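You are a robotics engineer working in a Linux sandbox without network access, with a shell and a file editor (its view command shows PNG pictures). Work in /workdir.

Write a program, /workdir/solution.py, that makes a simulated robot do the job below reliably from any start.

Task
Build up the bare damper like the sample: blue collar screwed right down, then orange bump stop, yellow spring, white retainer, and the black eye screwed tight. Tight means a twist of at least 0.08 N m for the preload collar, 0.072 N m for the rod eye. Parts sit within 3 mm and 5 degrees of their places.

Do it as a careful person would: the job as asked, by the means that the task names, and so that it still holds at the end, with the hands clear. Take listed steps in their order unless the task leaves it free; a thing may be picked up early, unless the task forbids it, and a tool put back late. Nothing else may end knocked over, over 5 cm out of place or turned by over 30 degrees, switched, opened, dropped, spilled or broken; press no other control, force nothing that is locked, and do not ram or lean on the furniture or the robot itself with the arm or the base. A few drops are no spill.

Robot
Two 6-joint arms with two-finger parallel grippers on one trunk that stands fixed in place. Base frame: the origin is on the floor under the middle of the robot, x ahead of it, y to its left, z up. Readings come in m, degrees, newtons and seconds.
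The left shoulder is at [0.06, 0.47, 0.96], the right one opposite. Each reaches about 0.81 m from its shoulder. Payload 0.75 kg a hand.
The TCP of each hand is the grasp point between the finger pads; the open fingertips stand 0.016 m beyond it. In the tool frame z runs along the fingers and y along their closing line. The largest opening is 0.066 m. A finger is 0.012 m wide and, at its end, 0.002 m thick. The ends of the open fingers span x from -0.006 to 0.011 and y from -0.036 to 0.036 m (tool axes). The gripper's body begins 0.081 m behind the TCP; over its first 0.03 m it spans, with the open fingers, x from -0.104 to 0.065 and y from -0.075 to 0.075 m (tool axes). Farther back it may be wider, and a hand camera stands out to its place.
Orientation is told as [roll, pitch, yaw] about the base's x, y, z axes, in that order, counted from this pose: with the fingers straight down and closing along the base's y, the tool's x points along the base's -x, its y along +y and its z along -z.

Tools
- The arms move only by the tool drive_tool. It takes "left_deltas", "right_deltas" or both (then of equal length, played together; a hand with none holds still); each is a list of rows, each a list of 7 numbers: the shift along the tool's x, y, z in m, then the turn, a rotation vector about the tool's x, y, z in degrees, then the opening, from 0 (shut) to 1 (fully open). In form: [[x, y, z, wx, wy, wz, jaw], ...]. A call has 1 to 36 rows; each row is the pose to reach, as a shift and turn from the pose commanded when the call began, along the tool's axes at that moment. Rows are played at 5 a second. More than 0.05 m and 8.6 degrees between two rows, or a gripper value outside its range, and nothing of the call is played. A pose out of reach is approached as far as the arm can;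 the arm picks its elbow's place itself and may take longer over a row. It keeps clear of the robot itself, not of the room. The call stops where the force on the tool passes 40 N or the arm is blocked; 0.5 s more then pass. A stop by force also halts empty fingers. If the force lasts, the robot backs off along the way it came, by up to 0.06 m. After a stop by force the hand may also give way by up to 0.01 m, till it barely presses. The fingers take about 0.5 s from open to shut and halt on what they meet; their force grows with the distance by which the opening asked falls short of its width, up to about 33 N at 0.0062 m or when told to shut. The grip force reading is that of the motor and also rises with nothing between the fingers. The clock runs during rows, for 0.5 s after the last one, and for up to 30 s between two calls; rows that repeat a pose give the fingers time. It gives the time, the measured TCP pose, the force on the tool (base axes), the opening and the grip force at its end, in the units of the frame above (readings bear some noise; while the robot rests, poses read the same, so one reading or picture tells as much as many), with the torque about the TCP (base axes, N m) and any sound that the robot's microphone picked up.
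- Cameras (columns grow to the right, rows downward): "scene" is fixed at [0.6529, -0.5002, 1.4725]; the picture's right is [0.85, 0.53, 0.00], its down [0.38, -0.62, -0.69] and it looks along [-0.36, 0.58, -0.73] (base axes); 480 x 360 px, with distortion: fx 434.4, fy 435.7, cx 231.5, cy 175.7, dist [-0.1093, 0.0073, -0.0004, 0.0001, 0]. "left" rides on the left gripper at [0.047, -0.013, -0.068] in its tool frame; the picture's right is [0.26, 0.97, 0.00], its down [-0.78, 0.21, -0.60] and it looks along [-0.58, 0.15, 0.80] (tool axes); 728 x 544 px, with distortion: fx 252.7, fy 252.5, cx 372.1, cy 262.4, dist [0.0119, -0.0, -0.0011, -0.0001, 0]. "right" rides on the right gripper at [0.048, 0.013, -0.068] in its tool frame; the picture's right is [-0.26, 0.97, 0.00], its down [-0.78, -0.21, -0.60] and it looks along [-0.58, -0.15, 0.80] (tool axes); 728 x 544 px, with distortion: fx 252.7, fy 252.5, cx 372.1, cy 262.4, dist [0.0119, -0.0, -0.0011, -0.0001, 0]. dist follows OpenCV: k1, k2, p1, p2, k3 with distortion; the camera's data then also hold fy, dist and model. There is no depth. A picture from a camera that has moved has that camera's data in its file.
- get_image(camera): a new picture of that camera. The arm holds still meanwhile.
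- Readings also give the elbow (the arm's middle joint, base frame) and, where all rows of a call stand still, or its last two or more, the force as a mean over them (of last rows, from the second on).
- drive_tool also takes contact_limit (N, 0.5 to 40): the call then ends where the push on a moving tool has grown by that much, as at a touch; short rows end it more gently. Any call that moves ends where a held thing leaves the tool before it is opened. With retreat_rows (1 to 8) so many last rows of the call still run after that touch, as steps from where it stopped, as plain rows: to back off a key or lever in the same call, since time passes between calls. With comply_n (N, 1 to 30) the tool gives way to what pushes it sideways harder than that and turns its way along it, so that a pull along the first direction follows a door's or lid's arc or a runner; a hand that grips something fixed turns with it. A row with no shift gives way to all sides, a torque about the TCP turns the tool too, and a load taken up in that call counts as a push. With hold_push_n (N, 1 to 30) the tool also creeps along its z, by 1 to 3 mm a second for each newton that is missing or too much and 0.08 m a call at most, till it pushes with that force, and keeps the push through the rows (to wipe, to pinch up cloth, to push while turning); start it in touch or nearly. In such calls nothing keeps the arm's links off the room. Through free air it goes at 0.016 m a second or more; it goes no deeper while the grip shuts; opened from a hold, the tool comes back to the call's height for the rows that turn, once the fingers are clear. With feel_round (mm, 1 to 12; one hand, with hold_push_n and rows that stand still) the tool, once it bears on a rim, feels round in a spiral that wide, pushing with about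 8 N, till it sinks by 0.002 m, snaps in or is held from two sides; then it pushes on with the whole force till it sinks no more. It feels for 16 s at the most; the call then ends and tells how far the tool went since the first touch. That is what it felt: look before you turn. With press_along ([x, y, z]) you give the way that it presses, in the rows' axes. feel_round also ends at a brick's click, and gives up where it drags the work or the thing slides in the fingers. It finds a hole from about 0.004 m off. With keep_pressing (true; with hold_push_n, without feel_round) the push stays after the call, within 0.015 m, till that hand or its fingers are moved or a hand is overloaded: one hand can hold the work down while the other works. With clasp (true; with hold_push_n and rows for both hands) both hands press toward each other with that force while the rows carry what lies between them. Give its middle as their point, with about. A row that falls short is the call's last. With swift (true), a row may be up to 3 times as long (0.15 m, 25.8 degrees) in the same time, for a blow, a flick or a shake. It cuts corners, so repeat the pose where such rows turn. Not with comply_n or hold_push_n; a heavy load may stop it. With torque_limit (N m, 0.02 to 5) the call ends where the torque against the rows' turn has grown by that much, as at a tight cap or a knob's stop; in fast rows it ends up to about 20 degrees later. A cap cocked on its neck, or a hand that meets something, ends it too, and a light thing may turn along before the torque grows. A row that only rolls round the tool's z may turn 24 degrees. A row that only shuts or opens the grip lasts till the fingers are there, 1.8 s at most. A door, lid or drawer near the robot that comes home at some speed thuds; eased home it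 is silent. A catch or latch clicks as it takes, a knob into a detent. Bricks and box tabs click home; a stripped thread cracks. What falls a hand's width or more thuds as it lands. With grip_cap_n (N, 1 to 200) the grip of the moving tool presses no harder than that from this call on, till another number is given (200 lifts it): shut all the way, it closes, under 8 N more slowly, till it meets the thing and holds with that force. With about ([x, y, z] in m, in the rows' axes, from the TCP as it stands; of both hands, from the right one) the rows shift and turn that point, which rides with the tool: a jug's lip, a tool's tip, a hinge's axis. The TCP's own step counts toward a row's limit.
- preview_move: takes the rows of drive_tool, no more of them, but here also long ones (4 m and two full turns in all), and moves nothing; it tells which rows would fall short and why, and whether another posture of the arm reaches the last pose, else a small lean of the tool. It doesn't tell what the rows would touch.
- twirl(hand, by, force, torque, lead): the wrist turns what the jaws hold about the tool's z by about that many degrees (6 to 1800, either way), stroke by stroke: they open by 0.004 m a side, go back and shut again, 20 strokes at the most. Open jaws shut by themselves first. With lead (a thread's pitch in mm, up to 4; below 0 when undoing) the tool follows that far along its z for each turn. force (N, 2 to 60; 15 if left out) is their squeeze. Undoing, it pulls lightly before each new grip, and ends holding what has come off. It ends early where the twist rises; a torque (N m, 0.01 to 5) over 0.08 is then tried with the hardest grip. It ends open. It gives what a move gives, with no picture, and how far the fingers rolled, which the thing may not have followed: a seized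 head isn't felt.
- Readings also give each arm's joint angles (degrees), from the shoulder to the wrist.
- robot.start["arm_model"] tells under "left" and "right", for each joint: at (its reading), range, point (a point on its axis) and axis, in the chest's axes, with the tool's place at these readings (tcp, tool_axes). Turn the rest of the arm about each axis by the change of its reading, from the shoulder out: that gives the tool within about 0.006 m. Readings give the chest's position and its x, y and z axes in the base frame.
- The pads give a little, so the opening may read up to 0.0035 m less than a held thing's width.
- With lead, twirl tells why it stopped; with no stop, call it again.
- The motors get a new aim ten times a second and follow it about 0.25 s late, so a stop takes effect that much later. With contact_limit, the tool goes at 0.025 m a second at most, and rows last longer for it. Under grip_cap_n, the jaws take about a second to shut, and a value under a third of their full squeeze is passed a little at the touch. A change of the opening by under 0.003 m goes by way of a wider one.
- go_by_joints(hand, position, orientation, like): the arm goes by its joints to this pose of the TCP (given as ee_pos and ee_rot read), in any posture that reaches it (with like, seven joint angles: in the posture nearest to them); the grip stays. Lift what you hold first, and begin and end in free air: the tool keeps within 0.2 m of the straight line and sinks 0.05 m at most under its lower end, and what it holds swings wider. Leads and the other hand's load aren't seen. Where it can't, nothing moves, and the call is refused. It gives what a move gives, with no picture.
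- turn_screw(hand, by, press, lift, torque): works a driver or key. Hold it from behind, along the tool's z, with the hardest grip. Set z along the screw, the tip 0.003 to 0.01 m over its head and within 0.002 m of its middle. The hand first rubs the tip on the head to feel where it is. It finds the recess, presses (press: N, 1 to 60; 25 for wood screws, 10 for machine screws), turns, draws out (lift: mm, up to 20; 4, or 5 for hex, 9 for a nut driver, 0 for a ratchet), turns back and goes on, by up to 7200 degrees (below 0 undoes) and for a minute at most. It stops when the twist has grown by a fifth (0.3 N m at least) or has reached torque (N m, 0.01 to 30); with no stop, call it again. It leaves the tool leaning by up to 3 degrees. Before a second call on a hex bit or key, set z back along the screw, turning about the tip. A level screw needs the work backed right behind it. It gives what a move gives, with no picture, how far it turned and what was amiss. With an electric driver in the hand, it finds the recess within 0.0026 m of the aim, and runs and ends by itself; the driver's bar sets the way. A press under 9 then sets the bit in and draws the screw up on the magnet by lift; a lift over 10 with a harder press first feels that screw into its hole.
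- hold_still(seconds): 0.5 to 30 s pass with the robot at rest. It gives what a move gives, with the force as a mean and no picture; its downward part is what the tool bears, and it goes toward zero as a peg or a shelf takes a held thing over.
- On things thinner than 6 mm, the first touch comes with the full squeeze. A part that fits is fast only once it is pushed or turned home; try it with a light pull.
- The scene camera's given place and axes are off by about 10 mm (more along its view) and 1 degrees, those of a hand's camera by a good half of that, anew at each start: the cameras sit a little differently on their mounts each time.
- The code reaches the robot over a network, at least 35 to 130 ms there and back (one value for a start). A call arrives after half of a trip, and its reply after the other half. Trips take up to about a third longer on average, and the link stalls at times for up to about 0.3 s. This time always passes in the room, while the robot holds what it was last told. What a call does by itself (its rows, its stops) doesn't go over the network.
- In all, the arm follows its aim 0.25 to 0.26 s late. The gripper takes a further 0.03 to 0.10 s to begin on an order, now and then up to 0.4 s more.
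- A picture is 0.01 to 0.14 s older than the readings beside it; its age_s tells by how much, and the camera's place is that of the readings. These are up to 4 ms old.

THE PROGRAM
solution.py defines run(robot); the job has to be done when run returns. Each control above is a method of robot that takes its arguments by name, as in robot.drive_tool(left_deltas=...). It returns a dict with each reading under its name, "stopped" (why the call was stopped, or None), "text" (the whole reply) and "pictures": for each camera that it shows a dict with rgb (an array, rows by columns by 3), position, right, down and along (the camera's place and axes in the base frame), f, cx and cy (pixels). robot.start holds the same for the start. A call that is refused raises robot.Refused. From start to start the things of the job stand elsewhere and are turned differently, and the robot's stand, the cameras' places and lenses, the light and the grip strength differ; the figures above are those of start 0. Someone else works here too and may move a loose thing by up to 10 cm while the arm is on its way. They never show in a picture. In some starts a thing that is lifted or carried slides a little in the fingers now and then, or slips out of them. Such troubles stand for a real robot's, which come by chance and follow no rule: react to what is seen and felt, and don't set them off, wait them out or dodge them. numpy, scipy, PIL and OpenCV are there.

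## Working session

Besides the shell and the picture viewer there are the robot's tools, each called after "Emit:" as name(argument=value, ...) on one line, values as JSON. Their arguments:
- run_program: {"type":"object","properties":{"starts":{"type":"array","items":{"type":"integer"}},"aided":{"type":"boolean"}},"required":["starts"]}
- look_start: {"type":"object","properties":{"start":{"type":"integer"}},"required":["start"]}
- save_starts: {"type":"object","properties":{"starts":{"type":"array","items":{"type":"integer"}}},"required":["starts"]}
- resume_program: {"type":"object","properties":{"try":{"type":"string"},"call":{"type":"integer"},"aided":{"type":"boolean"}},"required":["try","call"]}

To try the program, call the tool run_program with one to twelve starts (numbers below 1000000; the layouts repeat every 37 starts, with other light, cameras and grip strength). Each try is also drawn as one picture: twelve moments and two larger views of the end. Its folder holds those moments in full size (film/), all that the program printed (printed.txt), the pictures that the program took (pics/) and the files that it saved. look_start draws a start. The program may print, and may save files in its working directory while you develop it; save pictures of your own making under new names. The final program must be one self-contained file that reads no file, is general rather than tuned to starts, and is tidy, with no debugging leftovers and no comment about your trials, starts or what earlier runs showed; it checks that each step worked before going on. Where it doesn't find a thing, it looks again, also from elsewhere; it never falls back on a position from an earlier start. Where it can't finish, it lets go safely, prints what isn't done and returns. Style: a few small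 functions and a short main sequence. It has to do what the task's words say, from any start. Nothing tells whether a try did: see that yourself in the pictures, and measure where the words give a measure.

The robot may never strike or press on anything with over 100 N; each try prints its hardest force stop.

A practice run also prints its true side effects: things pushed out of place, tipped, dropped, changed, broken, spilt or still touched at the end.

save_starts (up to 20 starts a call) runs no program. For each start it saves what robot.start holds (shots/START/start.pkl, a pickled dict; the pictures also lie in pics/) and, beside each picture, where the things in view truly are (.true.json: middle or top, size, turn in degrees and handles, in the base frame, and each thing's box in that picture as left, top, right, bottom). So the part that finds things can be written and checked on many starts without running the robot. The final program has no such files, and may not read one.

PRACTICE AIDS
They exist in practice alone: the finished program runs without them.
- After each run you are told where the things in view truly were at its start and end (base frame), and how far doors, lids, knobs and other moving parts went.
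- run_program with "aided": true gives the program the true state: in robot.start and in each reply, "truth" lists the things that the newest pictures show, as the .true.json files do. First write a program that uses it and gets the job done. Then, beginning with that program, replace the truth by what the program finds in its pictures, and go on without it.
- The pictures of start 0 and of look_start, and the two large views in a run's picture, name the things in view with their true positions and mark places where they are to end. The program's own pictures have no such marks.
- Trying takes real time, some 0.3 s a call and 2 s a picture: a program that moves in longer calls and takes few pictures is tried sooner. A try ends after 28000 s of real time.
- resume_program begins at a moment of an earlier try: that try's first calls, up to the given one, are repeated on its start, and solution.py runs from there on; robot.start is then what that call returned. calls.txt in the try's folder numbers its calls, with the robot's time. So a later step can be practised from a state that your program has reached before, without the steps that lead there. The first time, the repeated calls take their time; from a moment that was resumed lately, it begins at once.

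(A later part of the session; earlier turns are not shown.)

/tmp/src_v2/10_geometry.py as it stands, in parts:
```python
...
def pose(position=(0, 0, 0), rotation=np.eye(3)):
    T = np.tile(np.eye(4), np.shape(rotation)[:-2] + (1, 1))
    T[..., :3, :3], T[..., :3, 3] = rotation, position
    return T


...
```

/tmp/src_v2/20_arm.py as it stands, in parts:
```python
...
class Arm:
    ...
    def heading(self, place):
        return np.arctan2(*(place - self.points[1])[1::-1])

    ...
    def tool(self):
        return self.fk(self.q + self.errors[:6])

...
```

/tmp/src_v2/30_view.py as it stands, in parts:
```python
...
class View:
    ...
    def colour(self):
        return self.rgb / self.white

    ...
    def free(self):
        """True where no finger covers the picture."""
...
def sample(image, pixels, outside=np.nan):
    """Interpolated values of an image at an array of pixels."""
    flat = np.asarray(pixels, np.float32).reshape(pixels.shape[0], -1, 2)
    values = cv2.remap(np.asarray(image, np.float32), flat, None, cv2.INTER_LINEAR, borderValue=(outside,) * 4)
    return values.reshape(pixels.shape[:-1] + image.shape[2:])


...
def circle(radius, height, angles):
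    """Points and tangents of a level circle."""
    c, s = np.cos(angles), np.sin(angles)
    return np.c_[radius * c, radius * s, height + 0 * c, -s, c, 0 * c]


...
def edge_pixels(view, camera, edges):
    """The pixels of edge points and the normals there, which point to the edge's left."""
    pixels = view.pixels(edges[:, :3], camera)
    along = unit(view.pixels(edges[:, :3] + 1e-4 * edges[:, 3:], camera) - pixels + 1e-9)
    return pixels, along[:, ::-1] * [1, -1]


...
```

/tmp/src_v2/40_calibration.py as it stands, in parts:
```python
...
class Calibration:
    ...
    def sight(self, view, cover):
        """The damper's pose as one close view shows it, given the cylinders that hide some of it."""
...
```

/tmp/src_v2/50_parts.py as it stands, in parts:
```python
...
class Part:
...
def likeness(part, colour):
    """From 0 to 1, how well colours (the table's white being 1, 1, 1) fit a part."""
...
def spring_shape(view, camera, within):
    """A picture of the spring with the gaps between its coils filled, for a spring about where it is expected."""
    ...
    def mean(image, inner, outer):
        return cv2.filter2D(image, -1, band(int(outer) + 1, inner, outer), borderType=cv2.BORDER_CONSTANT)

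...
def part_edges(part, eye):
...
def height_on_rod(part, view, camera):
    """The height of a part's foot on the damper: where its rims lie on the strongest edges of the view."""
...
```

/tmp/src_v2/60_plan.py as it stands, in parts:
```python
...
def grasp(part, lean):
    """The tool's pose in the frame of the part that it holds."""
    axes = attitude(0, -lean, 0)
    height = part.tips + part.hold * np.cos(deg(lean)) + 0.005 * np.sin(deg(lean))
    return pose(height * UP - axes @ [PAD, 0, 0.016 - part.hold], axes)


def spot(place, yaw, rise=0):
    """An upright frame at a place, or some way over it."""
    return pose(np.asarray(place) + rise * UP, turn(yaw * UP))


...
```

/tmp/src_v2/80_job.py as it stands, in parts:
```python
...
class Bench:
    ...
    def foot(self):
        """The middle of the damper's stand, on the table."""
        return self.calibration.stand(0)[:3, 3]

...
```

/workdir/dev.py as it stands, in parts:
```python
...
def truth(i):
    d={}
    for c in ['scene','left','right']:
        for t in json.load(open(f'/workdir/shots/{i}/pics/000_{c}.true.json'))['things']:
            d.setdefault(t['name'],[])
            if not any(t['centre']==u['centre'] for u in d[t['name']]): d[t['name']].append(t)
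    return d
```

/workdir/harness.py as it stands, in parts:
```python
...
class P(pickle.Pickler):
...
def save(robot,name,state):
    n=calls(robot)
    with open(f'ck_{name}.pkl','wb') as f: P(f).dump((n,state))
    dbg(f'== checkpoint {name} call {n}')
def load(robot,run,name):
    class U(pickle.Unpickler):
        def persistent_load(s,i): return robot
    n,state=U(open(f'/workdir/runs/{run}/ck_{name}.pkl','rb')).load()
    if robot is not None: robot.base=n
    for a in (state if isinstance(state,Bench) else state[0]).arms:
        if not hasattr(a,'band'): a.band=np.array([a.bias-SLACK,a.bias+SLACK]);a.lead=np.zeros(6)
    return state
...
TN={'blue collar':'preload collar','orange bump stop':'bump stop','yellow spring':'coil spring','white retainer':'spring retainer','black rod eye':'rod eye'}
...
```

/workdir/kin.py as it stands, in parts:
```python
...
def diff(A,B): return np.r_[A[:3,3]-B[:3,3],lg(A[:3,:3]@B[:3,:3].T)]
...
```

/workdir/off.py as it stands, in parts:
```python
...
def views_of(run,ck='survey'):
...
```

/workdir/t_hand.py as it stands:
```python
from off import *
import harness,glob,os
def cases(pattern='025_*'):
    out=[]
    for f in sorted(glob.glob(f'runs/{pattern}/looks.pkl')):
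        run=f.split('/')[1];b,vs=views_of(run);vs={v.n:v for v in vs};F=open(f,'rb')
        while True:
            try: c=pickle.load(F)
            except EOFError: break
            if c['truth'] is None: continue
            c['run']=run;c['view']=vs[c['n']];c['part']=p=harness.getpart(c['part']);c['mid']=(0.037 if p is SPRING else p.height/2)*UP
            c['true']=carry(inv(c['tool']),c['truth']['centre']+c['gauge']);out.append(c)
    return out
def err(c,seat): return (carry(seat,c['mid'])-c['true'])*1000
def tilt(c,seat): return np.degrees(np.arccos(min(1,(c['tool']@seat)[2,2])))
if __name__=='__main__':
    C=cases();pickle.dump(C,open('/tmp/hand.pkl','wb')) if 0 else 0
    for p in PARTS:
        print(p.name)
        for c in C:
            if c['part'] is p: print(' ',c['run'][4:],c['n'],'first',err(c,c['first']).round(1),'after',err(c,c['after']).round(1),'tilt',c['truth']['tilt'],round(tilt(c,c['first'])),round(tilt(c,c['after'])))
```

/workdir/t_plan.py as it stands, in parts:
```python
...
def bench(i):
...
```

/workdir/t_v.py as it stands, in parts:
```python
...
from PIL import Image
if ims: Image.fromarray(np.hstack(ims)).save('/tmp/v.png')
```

```bash
cd /workdir; cat > t_slide.py <<'EOF'
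import sys,logs,glob,numpy as np
from scipy.spatial.transform import Rotation
np.set_printoptions(precision=1,suppress=True,linewidth=220)
N=['preload collar','bump stop','coil spring','spring retainer','rod eye']
def show(run,a,b,name):
    L=[e for e in logs.pickle.load(open(f'runs/{run}/log.pkl','rb'))[1:] if e[0]!='note']
    for i in range(a-1,b):
        n,kw,r=L[i]
        if n!='drive_tool' or 'time' not in r: continue
        h='left' if 'left_deltas' in kw else 'right';T={t['name']:t for t in r.get('truth') or []}.get(name)
        if T: print(i+1,r['time'],len(kw[h+'_deltas']),'hand',np.array(r[h+'_ee_pos'])*1000,'part-hand',(np.array(T['centre'])-r[h+'_ee_pos'])*1000,T['yaw'],T['tilt'],r[h+'_grip_width'],r[h+'_gripper_force'],r.get('sound',''),(r['stopped'] or '')[:60])
show('025_start10',161,168,N[2]);print();show('025_start8',135,143,N[1]);print();show('022_start0',43,52,N[0]);print();show('025_start0',215,232,N[2])
EOF
python t_slide.py
```

```text
161 348.9 3 hand [402.9 -53.2 812. ] part-hand [ -0.9   0.2 -25. ] -101.0 0 0.0467 0.1  
162 350.1 3 hand [403.9 -51.7 814.1] part-hand [ -1.9  -1.3 -27.1] -101.0 0 0.0467 0.0  
163 351.3 3 hand [403.4 -51.9 813.8] part-hand [ -1.4  -1.1 -26.8] -101.0 0 0.0467 0.1  
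164 352.5 2 hand [403.3 -51.9 814.1] part-hand [ -2.3  -0.1 -27.1] -101.0 0 0.0294 23.0  
165 354.9 9 hand [401.9 -50.6 844.7] part-hand [ -1.9   0.6 -47.7] -107.0 0 0.0292 21.7  
167 357.1 8 hand [399.  -52.4 995.2] part-hand [ -3.    1.4 -47.2] -107.0 1 0.0292 21.9  
168 358.7 5 hand [ 436.8 -140.3  993.9] part-hand [ -1.8   0.3 -46.9] -101.0 1 0.0292 21.6  

135 298.3 6 hand [295.5  49.6 772. ] part-hand [ -1.5   1.4 -16. ] 130.0 0 0.0337 0.1  
137 299.6 3 hand [295.8  48.5 765.1] part-hand [-1.8  2.5 -9.1] 130.0 0 0.0337 0.1  
138 300.7 2 hand [295.4  47.8 765.2] part-hand [-0.4  2.2 -4.2] 121.0 4 0.015 22.8  
139 303.1 9 hand [298.5  44.1 806.7] part-hand [ 0.5  1.9 -3.7] 121.0 6 0.015 23.3  
141 305.1 7 hand [298.4  42.5 934.6] part-hand [ 2.6  4.5 -2.6] 111.0 7 0.0155 23.1  
142 310.1 22 hand [432.4   9.4 938.4] part-hand [ 1.6  5.6 -7.4] -149.0 8 0.0155 23.5  
143 311.7 5 hand [430.    7.4 914.6] part-hand [ 2.   5.6 -7.6] -149.0 9 0.0155 23.3  

44 91.3 3 hand [385.3  55.2 775. ] part-hand [ -1.3  -1.2 -21. ] -77.0 0 0.0509 0.0  
45 92.5 3 hand [382.7  52.3 770.5] part-hand [  1.3   1.7 -16.5] -77.0 0 0.0509 0.0  
46 93.7 2 hand [383.   51.8 770.1] part-hand [  0.    2.2 -15.1] -77.0 1 0.033 32.9  
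47 96.1 9 hand [378.4  47.9 783.9] part-hand [ -0.4   2.1 -15.9] -77.0 2 0.033 33.2  
49 98.5 9 hand [378.4  51.8 928.4] part-hand [  -2.4   -7.8 -174.4] -94.0 0 0.0 25.1  stopped in row 9 (right hand): the held thing left the tool;
50 100.3 6 hand [473.5  -6.8 937.9] part-hand [ -97.5   50.8 -183.9] -94.0 0 0.0 24.5  
51 101.7 4 hand [474.8  -6.7 917.2] part-hand [ -98.8   50.7 -163.2] -94.0 0 0.0 25.6  
52 105.7 21 hand [474.9  -6.9 900.6] part-hand [ -98.9   50.9 -146.6] -94.0 0 0.014 0.1  stopped in row 17 (right hand): the force on the tool passed

215 429.3 3 hand [358.1 157.8 817.2] part-hand [ -4.1  -4.8 -30.2] -109.0 0 0.0468 0.1  
216 430.7 2 hand [358.7 158.3 817.2] part-hand [ -3.7  -5.3 -30.2] -108.0 0 0.0287 33.1  
217 433.1 9 hand [357.  160.  838.3] part-hand [ -3.   -4.  -30.3] -108.0 1 0.0287 32.7  
219 435.4 8 hand [352.5 158.2 991.9] part-hand [  0.5  -0.2 -30.9] -108.0 1 0.0287 32.4  
220 438.4 11 hand [475.7  -1.1 988.9] part-hand [  0.3  -2.9 -31.9] -109.0 0 0.0287 33.2  
221 439.8 4 hand [476.1  -1.4 958.8] part-hand [ -0.1  -2.6 -31.8] -109.0 1 0.0287 33.1  
223 443.3 14 hand [476.3   0.  928.9] part-hand [ -0.3  -3.  -33.9] -109.0 0 0.0283 32.9  
225 444.7 3 hand [478.9  -1.8 923.7] part-hand [ -0.9  -3.2 -33.7] -109.0 0 0.0283 32.8  
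226 445.9 3 hand [478.2  -1.1 920.7] part-hand [ -1.2  -2.9 -33.7] -109.0 0 0.0283 33.0  
227 447.1 3 hand [479.6  -1.1 925.1] part-hand [ -0.6  -2.9 -34.1] -109.0 0 0.0283 33.3  
228 448.5 4 hand [480.7  -1.3 915.3] part-hand [ -1.7  -2.7 -33.3] -109.0 1 0.0283 32.4  
229 452.8 18 hand [478.3  -0.9 874.4] part-hand [ -1.3  -4.1 -37.4] -109.0 0 0.0283 32.9  
231 454.1 3 hand [480.6  -1.3 869.9] part-hand [ -2.6  -3.7 -36.9] -108.0 1 0.0283 32.7  
232 455.3 3 hand [480.7  -1.3 869.9] part-hand [ -2.7  -3.7 -36.9] -108.0 1 0.0283 32.7  
```

```bash
cd /workdir; cat > t_hand2.py <<'EOF'
from t_hand import *
C=cases()
def profile(part,view,camera,shifts):
    image = spring_shape(view, camera, 0.02)[..., None] if part is SPRING else view.colour
    image = cv2.GaussianBlur(np.where(view.free()[..., None], image, np.nan), (0, 0), 1.2).reshape(view.rgb.shape[:2]+(-1,))
    def support(height):
        own = pose(-height * UP) @ camera
        edges = part_edges(part, own[:3, 3])
        front = circle(part.radius, part.height, np.arctan2(own[1, 3], own[0, 3]) + np.linspace(-1, 1, 16))
        pixels, normals = edge_pixels(view, own, np.r_[edges[norm(edges[:, :2], axis=1) > part.bore + 0.001],
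                                                       front[:16 * (part in (COLLAR, STOP, RETAINER))]])
        change = np.diff(sample(image, pixels + np.multiply.outer((-1.5, 1.5), normals)), axis=0).reshape(len(pixels), -1)
        return np.nansum(np.sqrt(abs(change)) * abs(normals[:, 1:]))
    return np.array([support(h) for h in shifts])
S=np.arange(-0.026,0.0101,0.0005)
for p in PARTS:
    o=[]
    for c in C:
        if c['part'] is not p: continue
        v=c['view'];P=profile(p,v,inv(c['first'])@v.mount,S);k=P.argmax()
        true=-(c['first'][:3,2]@err(c,c['first']))
        other=P[abs(S-S[k])>0.003].max()
        o.append('%s/%d %.1f(%.1f) %.2f'%(c['run'][9:],c['n'],S[k]*1000,true,other/P[k]))
    print(p.name,' | '.join(o))
EOF
python t_hand2.py
```

```text
blue collar 0/50 1.0(1.3) 0.76 | 0/54 0.0(1.4) 0.98 | 0/56 0.0(1.8) 0.98 | 0/73 -9.0(1.1) 0.96 | 10/50 0.0(1.2) 0.56 | 10/54 0.0(0.9) 0.80 | 10/56 0.5(1.4) 0.68 | 11/46 1.5(0.7) 0.64 | 11/50 1.0(0.3) 0.87 | 11/52 1.5(0.5) 0.85 | 12/50 0.5(0.8) 0.55 | 12/54 0.0(-0.1) 0.64 | 12/56 0.0(0.0) 0.72 | 4/47 1.0(0.6) 0.70 | 4/51 0.5(0.9) 0.71 | 4/53 0.5(1.8) 0.75 | 6/92 -0.5(1.0) 0.71 | 6/96 0.0(0.5) 0.82 | 6/98 0.5(0.4) 0.80 | 7/51 -0.5(0.9) 0.55 | 7/55 -0.5(1.4) 0.85 | 7/57 0.0(1.2) 0.89 | 8/47 -0.5(0.1) 0.59 | 8/51 -0.5(1.1) 0.89 | 8/53 0.0(1.4) 0.83
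orange bump stop 0/184 -9.0(1.6) 0.95 | 0/189 -25.5(2.7) 0.65 | 10/136 -12.0(0.1) 0.94 | 10/141 -11.5(0.2) 0.90 | 11/230 -11.5(0.5) 0.97 | 11/235 -25.0(0.5) 0.94 | 12/154 -25.0(0.8) 0.96 | 12/159 -17.5(0.1) 0.87 | 4/158 0.5(0.8) 0.85 | 4/163 -10.0(1.5) 0.99 | 6/214 1.5(0.6) 0.86 | 6/219 1.5(-1.4) 0.97 | 7/156 1.5(1.7) 0.80 | 7/161 -15.0(1.2) 0.85 | 8/140 5.5(5.6) 0.99 | 8/145 -25.5(5.9) 0.90 | 8/207 -9.5(1.7) 1.00 | 8/212 -24.0(0.5) 0.88
yellow spring 0/218 0.0(-0.2) 0.58 | 0/222 0.5(-0.8) 0.45 | 0/224 -2.0(-2.9) 0.42 | 0/230 -4.5(-6.4) 0.65 | 10/166 -20.5(-20.6) 0.48 | 10/170 -20.5(-20.0) 0.47 | 10/172 -20.5(-20.1) 0.55 | 10/176 -20.5(-20.6) 0.54 | 11/256 0.5(-0.4) 0.41 | 11/260 0.5(-0.8) 0.42 | 11/262 0.0(-1.0) 0.39 | 11/273 0.0(-0.4) 0.54 | 12/190 1.0(-0.3) 0.76 | 12/194 0.0(-1.4) 0.31 | 12/196 0.0(-0.9) 0.37 | 12/205 -0.5(-1.1) 0.45 | 4/183 -26.0(0.5) nan | 4/187 1.0(0.1) 0.84 | 4/189 1.0(0.4) 0.57 | 4/195 1.0(1.2) 0.87 | 6/240 1.0(0.6) 0.29 | 6/244 -1.5(-3.2) 0.35 | 6/246 -1.5(-2.8) 0.84 | 6/255 -1.5(-3.4) 0.79 | 7/203 1.5(1.1) 0.70 | 7/207 1.0(0.9) 0.55 | 7/209 1.0(1.4) 0.73 | 7/219 0.5(0.8) 0.84 | 8/232 -0.5(-0.2) 0.41 | 8/236 0.5(0.6) 0.43 | 8/238 0.0(0.7) 0.33 | 8/243 0.5(0.8) 0.49
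white retainer 0/256 0.5(0.1) 0.67 | 0/261 -21.5(-0.3) 0.94 | 0/281 -22.5(0.4) 0.93 | 0/302 -24.0(-0.7) 0.90 | 10/203 0.0(0.5) 0.56 | 11/337 0.5(0.8) 0.59 | 11/342 -23.5(0.3) 0.89 | 12/227 0.5(0.9) 0.55 | 12/232 1.5(1.4) 0.91 | 4/219 0.0(0.6) 0.65 | 4/224 -0.5(0.3) 0.76 | 6/278 -0.5(0.3) 0.64 | 6/283 -22.5(1.0) 0.87 | 7/241 0.5(0.4) 0.55 | 7/246 -19.5(-0.7) 0.95 | 8/263 0.5(1.1) 0.72 | 8/268 -26.0(0.9) 0.97
black rod eye 0/332 0.0(-0.0) 0.18 | 0/337 0.0(0.1) 0.76 | 11/374 0.0(1.0) 0.23 | 11/379 -22.5(1.0) 0.95 | 12/261 0.5(0.6) 0.27 | 12/266 0.0(0.1) 0.43 | 4/248 -0.5(-0.5) 0.33 | 4/253 0.0(-0.4) 0.78 | 6/320 -0.5(0.0) 0.22 | 6/325 -0.5(-0.2) 0.57 | 7/273 1.5(0.5) 0.39 | 7/278 1.5(0.4) 0.71 | 7/299 -2.0(-0.0) 0.98 | 8/299 0.0(0.1) 0.46 | 8/304 -0.5(-1.3) 0.66/workdir/t_hand2.py:23: RuntimeWarning: invalid value encountered in scalar divide
  o.append('%s/%d %.1f(%.1f) %.2f'%(c['run'][9:],c['n'],S[k]*1000,true,other/P[k]))
```

```bash
cd /workdir; cat > t_hand2.py <<'EOF'
from t_hand import *
C=cases()
def profile(part,view,camera,shifts):
    own = view.colour.mean(axis=2) if part is RETAINER else likeness(part, view.colour)
    own = spring_shape(view, camera, 0.02) if part is SPRING else own
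    own = cv2.GaussianBlur(np.where(view.free(), own, np.nan), (3, 3), 0)
    def support(height):
        c = pose(-height * UP) @ camera
        edges = part_edges(part, c[:3, 3])
        pixels, normals = edge_pixels(view, c, edges)
        contrast = np.nan_to_num(np.diff(sample(own, pixels + np.multiply.outer((-2, 2), normals)), axis=0))[0]
        if part is RETAINER:
            contrast = np.clip(contrast, -0.03, np.where(norm(edges[:, :2], axis=1) < 0.005, 0.5, 0.05))
        return contrast.sum()
    return np.array([support(h) for h in shifts])
for p in PARTS:
    o=[];S=np.arange(-round(min(p.height-p.tips,0.012 if p is EYE else 1),3),0.0071,0.0005)
    for c in C:
        if c['part'] is not p: continue
        v=c['view'];P=profile(p,v,inv(c['first'])@v.mount,S);k=P.argmax()
        true=-(c['first'][:3,2]@err(c,c['first']))
        other=P[abs(S-S[k])>0.003].max()
        o.append('%s/%d %.1f(%.1f) %.1f/%.1f'%(c['run'][9:],c['n'],S[k]*1000,true,P[k],other))
    print(p.name,' | '.join(o))
want=[('4',183),('0',261),('7',299),('8',145),('0',73),('10',166)]
ims=[]
for r,n in want:
    c=[c for c in C if c['run'][9:]==r and c['n']==n][0];v=c['view'];cam=inv(c['first'])@v.mount
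    im=v.rgb.copy();im[~v.free()]//=2
    v2=type('V',(),{'rgb':im});ims.append(show(v2,[v.pixels(part_edges(c['part'],cam[:3,3])[:,:3],cam)],2,box=(290,120,450,300)) if v.arm.name=='right' else show(v2,[v.pixels(part_edges(c['part'],cam[:3,3])[:,:3],cam)],2,box=(290,120,450,300)))
from PIL import Image
Image.fromarray(np.vstack([np.hstack(ims[:3]),np.hstack(ims[3:])])).save('/tmp/v.png')
EOF
python t_hand2.py
```

```text
blue collar 0/50 0.5(1.3) 23.5/8.3 | 0/54 -0.0(1.4) 23.9/4.8 | 0/56 -0.0(1.8) 19.2/1.8 | 0/73 -0.0(1.1) 20.7/3.2 | 10/50 -0.5(1.2) 30.8/8.2 | 10/54 -0.0(0.9) 24.3/7.6 | 10/56 -0.0(1.4) 27.6/9.0 | 11/46 1.0(0.7) 25.2/9.4 | 11/50 1.5(0.3) 29.8/5.4 | 11/52 1.0(0.5) 21.1/5.0 | 12/50 -0.0(0.8) 31.2/6.7 | 12/54 -0.0(-0.1) 29.4/3.8 | 12/56 -0.0(0.0) 29.3/7.4 | 4/47 0.5(0.6) 24.8/9.8 | 4/51 -0.0(0.9) 18.3/5.9 | 4/53 -0.0(1.8) 22.7/4.9 | 6/92 -0.5(1.0) 27.5/6.7 | 6/96 -0.0(0.5) 23.5/5.5 | 6/98 0.5(0.4) 26.4/7.7 | 7/51 -0.5(0.9) 23.6/-0.7 | 7/55 -0.5(1.4) 29.6/5.6 | 7/57 -0.0(1.2) 28.0/5.3 | 8/47 -0.5(0.1) 30.6/3.2 | 8/51 -0.0(1.1) 31.2/2.8 | 8/53 -0.0(1.4) 25.7/2.4
orange bump stop 0/184 3.0(1.6) 6.9/0.0 | 0/189 2.5(2.7) 9.4/0.5 | 10/136 0.5(0.1) 15.6/4.9 | 10/141 1.0(0.2) 13.0/3.5 | 11/230 1.0(0.5) 14.0/4.1 | 11/235 0.5(0.5) 15.3/4.3 | 12/154 0.5(0.8) 12.6/2.6 | 12/159 -0.5(0.1) 12.5/2.4 | 4/158 0.5(0.8) 9.4/4.6 | 4/163 2.0(1.5) 16.4/0.1 | 6/214 1.5(0.6) 18.3/5.5 | 6/219 1.5(-1.4) 20.0/5.0 | 7/156 1.5(1.7) 14.8/4.4 | 7/161 1.5(1.2) 14.7/1.3 | 8/140 5.5(5.6) 13.6/0.0 | 8/145 5.5(5.9) 11.0/0.2 | 8/207 2.5(1.7) 13.2/1.6 | 8/212 1.5(0.5) 15.0/1.4
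yellow spring 0/218 0.0(-0.2) 45.9/34.5 | 0/222 0.5(-0.8) 45.5/30.2 | 0/224 -2.0(-2.9) 49.7/32.2 | 0/230 -5.0(-6.4) 37.9/32.5 | 10/166 -20.5(-20.6) 59.7/41.9 | 10/170 -20.5(-20.0) 61.6/42.9 | 10/172 -20.5(-20.1) 63.9/47.4 | 10/176 -20.5(-20.6) 54.5/40.5 | 11/256 0.5(-0.4) 43.7/28.1 | 11/260 0.5(-0.8) 44.6/29.3 | 11/262 0.0(-1.0) 47.5/29.7 | 11/273 0.0(-0.4) 43.0/32.1 | 12/190 1.0(-0.3) 36.9/31.7 | 12/194 0.0(-1.4) 27.1/12.3 | 12/196 0.0(-0.9) 35.3/18.7 | 12/205 -0.5(-1.1) 28.8/16.6 | 4/183 -24.0(0.5) 0.0/0.0 | 4/187 1.0(0.1) 29.0/26.5 | 4/189 1.0(0.4) 36.2/24.7 | 4/195 1.0(1.2) 36.4/35.7 | 6/240 0.5(0.6) 51.3/28.9 | 6/244 -1.5(-3.2) 50.3/29.8 | 6/246 -1.5(-2.8) 33.1/29.8 | 6/255 -1.5(-3.4) 37.5/34.3 | 7/203 0.5(1.1) 33.8/32.1 | 7/207 1.0(0.9) 40.1/31.6 | 7/209 1.0(1.4) 37.5/34.4 | 7/219 0.5(0.8) 37.6/33.5 | 8/232 -0.5(-0.2) 44.7/26.1 | 8/236 0.0(0.6) 42.5/28.4 | 8/238 0.0(0.7) 50.2/29.4 | 8/243 0.5(0.8) 42.2/31.4
white retainer 0/256 0.0(0.1) 5.2/1.4 | 0/261 0.0(-0.3) 6.3/-0.1 | 0/281 0.0(0.4) 5.8/-0.0 | 0/302 -1.0(-0.7) 5.9/-0.1 | 10/203 0.5(0.5) 4.5/1.0 | 11/337 0.0(0.8) 3.3/2.1 | 11/342 0.0(0.3) 5.4/0.3 | 12/227 0.5(0.9) 4.6/1.6 | 12/232 1.0(1.4) 4.4/0.1 | 4/219 -0.5(0.6) 5.0/0.4 | 4/224 -0.5(0.3) 6.2/0.2 | 6/278 -0.5(0.3) 5.4/2.2 | 6/283 -0.5(1.0) 7.6/1.3 | 7/241 0.0(0.4) 8.2/4.6 | 7/246 -1.5(-0.7) 7.2/6.6 | 8/263 0.5(1.1) 2.6/0.9 | 8/268 0.0(0.9) 2.9/0.3
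black rod eye 0/332 0.0(-0.0) 12.0/2.2 | 0/337 0.0(0.1) 7.4/3.1 | 11/374 0.0(1.0) 15.8/5.1 | 11/379 -10.0(1.0) 10.3/9.8 | 12/261 0.5(0.6) 16.4/6.0 | 12/266 0.0(0.1) 14.5/6.7 | 4/248 0.0(-0.5) 12.5/2.1 | 4/253 0.0(-0.4) 10.5/5.5 | 6/320 0.0(0.0) 16.3/6.1 | 6/325 -0.5(-0.2) 14.0/7.7 | 7/273 1.5(0.5) 16.4/4.7 | 7/278 -2.0(0.4) 4.6/3.7 | 7/299 -2.0(-0.0) 4.9/3.6 | 8/299 0.0(0.1) 13.8/6.9 | 8/304 -1.0(-1.3) 6.8/3.4
```

View /tmp/v.png

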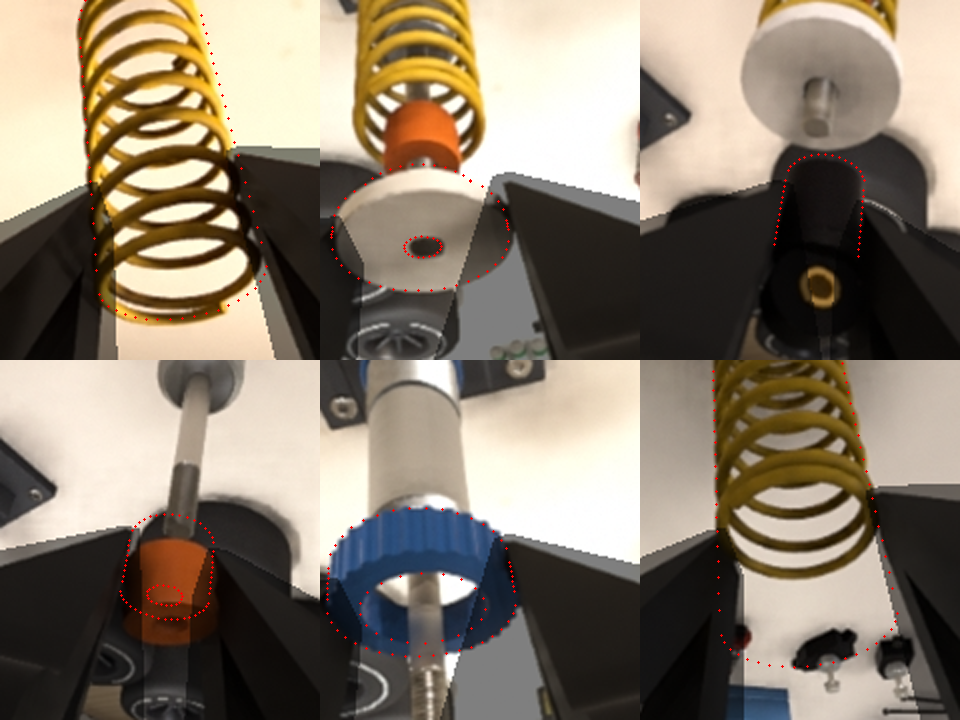

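```bash
cd /workdir; cat > t_rod.py <<'EOF'
from t_hand import *
def profile(part,view,camera,shifts,within=0.01):
    own = view.colour.mean(axis=2) if part is RETAINER else likeness(part, view.colour)
    own = spring_shape(view, camera, within) if part is SPRING else own
    own = cv2.GaussianBlur(np.where(view.free(), own, np.nan), (3, 3), 0)
    def support(height):
        c = pose(-height * UP) @ camera
        edges = part_edges(part, c[:3, 3])
        pixels, normals = edge_pixels(view, c, edges)
        contrast = np.nan_to_num(np.diff(sample(own, pixels + np.multiply.outer((-2, 2), normals)), axis=0))[0]
        if part is RETAINER:
            contrast = np.clip(contrast, -0.03, np.where(norm(edges[:, :2], axis=1) < 0.005, 0.5, 0.05))
        return contrast@abs(normals[:,1])
    return np.array([support(h) for h in shifts])
if __name__=='__main__':
  res={p:[] for p in PARTS};S=np.arange(-0.003,0.012,0.00025)
  for f in sorted(glob.glob('runs/025_*/ck_survey.pkl')):
    run=f.split('/')[1];b,vs=views_of(run)
    for v in vs:
        for k,p in enumerate(PARTS):
            t=v.truth.get(harness.TN[p.name])
            if t and abs(v.width-2*p.radius-0.014)<0.001 and norm(v.tool[:2,3]-b.foot[:2])<0.015 and norm(t['centre'][:2]-b.foot[:2])<0.015 and abs(v.tool[2,3]-TABLE-p.seat-grasp(p,25)[2,3])<0.012:
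                b.calibration.covers[0]=[(q.radius,q.seat,q.seat+q.height) for q in PARTS[:k]]
                cam=inv(b.calibration.sight(v,[(p.radius,p.seat,p.seat+p.height)]))@v.camera
                P=profile(p,v,pose(-p.seat*UP)@cam,S)
                res[p].append('%.1f/%.1f(%.1f)'%(1000*S[P.argmax()],1000*(height_on_rod(p,v,cam)-p.seat),1000*(t['centre'][2]-TABLE-p.seat-(0.037 if p is SPRING else p.height/2))))
  for p in PARTS: print(p.name,' '.join(res[p]))
  b,vs=views_of('025_start4');v=[v for v in vs if v.n==183][0];print(v.white,v.rgb[150,338:344],v.rgb[160:164,370])
EOF
python t_rod.py
```

```text
blue collar -0.7/-0.3(-0.1) -0.5/-0.5(0.9) -0.7/-0.3(0.9) -0.2/0.0(0.9) 2.0/2.5(3.9) -1.2/-0.8(0.9) 3.0/3.5(3.9) 0.5/1.3(1.9) -1.0/-0.3(-0.1) -0.7/-0.5(-0.1)
orange bump stop -1.0/-1.0(-0.0) -0.2/-0.5(-0.0) -0.5/-0.8(-0.0) -1.0/-1.0(-0.0) -0.7/-0.8(-0.0) -0.5/-0.8(-0.0) -0.2/-0.3(-0.0)
yellow spring -1.0/-1.0(0.3) 0.8/0.8(0.3) -0.2/-0.3(0.3) 0.0/0.0(0.3) 1.3/1.3(1.3) 0.3/0.3(0.3) 0.0/0.0(0.3)
white retainer -0.2/-0.3(0.2) 9.5/0.3(0.2) 9.8/0.0(1.2) 9.0/0.3(1.2) 7.8/0.8(2.2) 10.3/0.0(1.2) 8.8/-0.3(1.2)
black rod eye -2.8/-0.8(0.0) 9.0/-0.8(0.0) 9.5/0.5(0.0) -3.0/-1.3(0.0) 6.0/-1.0(0.0)
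[255. 254. 227.] [[255 215 126]
 [255 229 170]
 [252 219 177]
 [191 158 121]
 [123  90  50]
 [ 97  63  18]] [[189 135  35]
 [206 152  50]
 [234 188  98]
 [255 231 165]]
```

```bash
cd /workdir; cat > t_col.py <<'EOF'
from t_hand import *
for f in sorted(glob.glob('runs/02[25]_*/ck_survey.pkl')):
    run=f.split('/')[1];b,vs=views_of(run);o={STOP:[],SPRING:[]};clip=0
    for v in vs[:16]:
        clip+=v.white.max()>250
        for p in o:
            if p not in b.places: continue
            P=b.places[p]+np.array([[x,y,z] for x in np.linspace(-.7,.7,7)*p.radius for y in np.linspace(-.7,.7,7)*p.radius for z in np.linspace(.2,.9,9)*p.height])
            px=v.pixels(P)[None];c=sample(v.colour,px)[0][sample(v.free(),px,0)[0]>.99];r,g,bl=c.T
            sat=(r-bl)/(r+bl+.1)>.4
            if sat.sum()>30: o[p].append(np.median(((r-g)/(r+g+.1))[sat]))
    print(run,clip,*[f'{p.name[:6]} {min(o[p]):.2f} {max(o[p]):.2f}' for p in o if o[p]])
EOF
python t_col.py
```

```text
022_start0 3 orange 0.28 0.31 yellow 0.08 0.13
022_start1 0 orange 0.27 0.33 yellow 0.09 0.13
022_start2 0 orange 0.27 0.31 yellow 0.08 0.10
022_start3 0 orange 0.28 0.30 yellow 0.08 0.11
022_start5 2 orange 0.27 0.31 yellow 0.08 0.11
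022_start7 6 orange 0.27 0.34 yellow 0.08 0.10
025_start0 3 orange 0.28 0.31 yellow 0.08 0.13
025_start10 1 orange 0.28 0.30 yellow 0.08 0.10
025_start11 1 orange 0.28 0.33 yellow 0.09 0.11
025_start12 7 orange 0.26 0.34 yellow 0.08 0.12
025_start4 6 orange 0.28 0.32 yellow 0.07 0.15
025_start6 0 orange 0.27 0.32 yellow 0.08 0.10
025_start7 6 orange 0.27 0.33 yellow 0.08 0.10
025_start8 2 orange 0.27 0.30 yellow 0.08 0.10
```

```bash
cd /workdir; cat > t_tmp.py <<'EOF'
from t_plan import *
B=bench(10);a=B.arms[0];print(a.points,a.axes,np.degrees(a.zero),np.degrees(a.limits).T,sep='\n')
for x,y in [(.346,-.324),(.3,-.3),(.25,-.25),(.3,-.2),(.4,-.3),(.24,0)]:
  for lean in (25,5):
    o=[]
    for sw in (0,30,60,90):
        p=np.array([x,y,TABLE]);q=a.q;r=[]
        for rise in (.15,.07,0):
            T=spot(p,a.heading(p)+deg(sw),rise)@grasp(RETAINER,lean);q=a.ik(T,q);r.append(int(np.degrees(q[4])))
        o.append(r)
    print(x,y,lean,o,np.degrees(q).round())
EOF
python t_tmp.py
```

```text
[[ 0.0598 -0.4697  0.9118]
 [ 0.0598 -0.4697  0.9599]
 [ 0.114  -0.377   1.2463]
 [ 0.2143 -0.2055  1.2692]
 [ 0.2645 -0.1197  1.2807]
 [ 0.2637 -0.1208  1.1759]]
[[ 0.      0.      1.    ]
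 [-0.8632  0.5048  0.    ]
 [-0.8632  0.5048  0.    ]
 [ 0.5015  0.8575  0.1147]
 [-0.8633  0.5047  0.0007]
 [-0.0071 -0.0107 -0.9999]]
[59.68  9.33 74.08  0.04 97.32 59.56]
[[-175. -104.    2. -175. -105. -175.]
 [ 175.   70.  178.  175.  126.  175.]]
0.346 -0.324 25 [[31, 12, -5], [39, 23, 15], [54, 40, 30], [68, 54, 43]] [  12.   24.  125.   36.   44. -134.]
0.346 -0.324 5 [[56, 39, 25], [57, 40, 27], [59, 43, 29], [62, 46, 33]] [  24.   20.  127.    9.   33. -100.]
0.3 -0.3 25 [[32, 11, -8], [40, 23, 16], [54, 39, 29], [67, 53, 41]] [  19.   22.  130.   37.   42. -138.]
0.3 -0.3 5 [[55, 38, 23], [56, 39, 24], [58, 41, 26], [61, 44, 30]] [  32.   17.  133.   10.   30. -102.]
0.25 -0.25 25 [[32, 10, -9], [40, 23, 16], [54, 39, 28], [67, 52, 41]] [  32.   21.  131.   38.   42. -138.]
0.25 -0.25 5 [[55, 38, 22], [56, 38, 23], [58, 41, 26], [61, 44, 29]] [  46.   17.  134.   10.   30. -102.]
0.3 -0.2 25 [[32, 14, 0], [39, 25, 16], [54, 41, 32], [69, 57, 47]] [  35.   29.  116.   34.   47. -129.]
0.3 -0.2 5 [[57, 42, 30], [58, 43, 31], [60, 46, 34], [63, 49, 37]] [ 46.  25. 118.   8.  38. -99.]
0.4 -0.3 25 [[32, 15, 1], [40, 26, 17], [55, 42, 33], [70, 58, 49]] [  14.   31.  111.   33.   49. -127.]
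0.4 -0.3 5 [[58, 44, 32], [59, 45, 33], [62, 47, 36], [65, 51, 39]] [ 24.  27. 113.   8.  40. -98.]
0.24 0 25 [[39, 26, 16], [47, 35, 26], [63, 52, 44], [81, 71, 63]] [  59.   47.   76.   28.   64. -114.]
0.24 0 5 [[70, 58, 49], [71, 59, 50], [74, 62, 53], [77, 65, 57]] [ 67.  44.  79.   6.  57. -95.]
```

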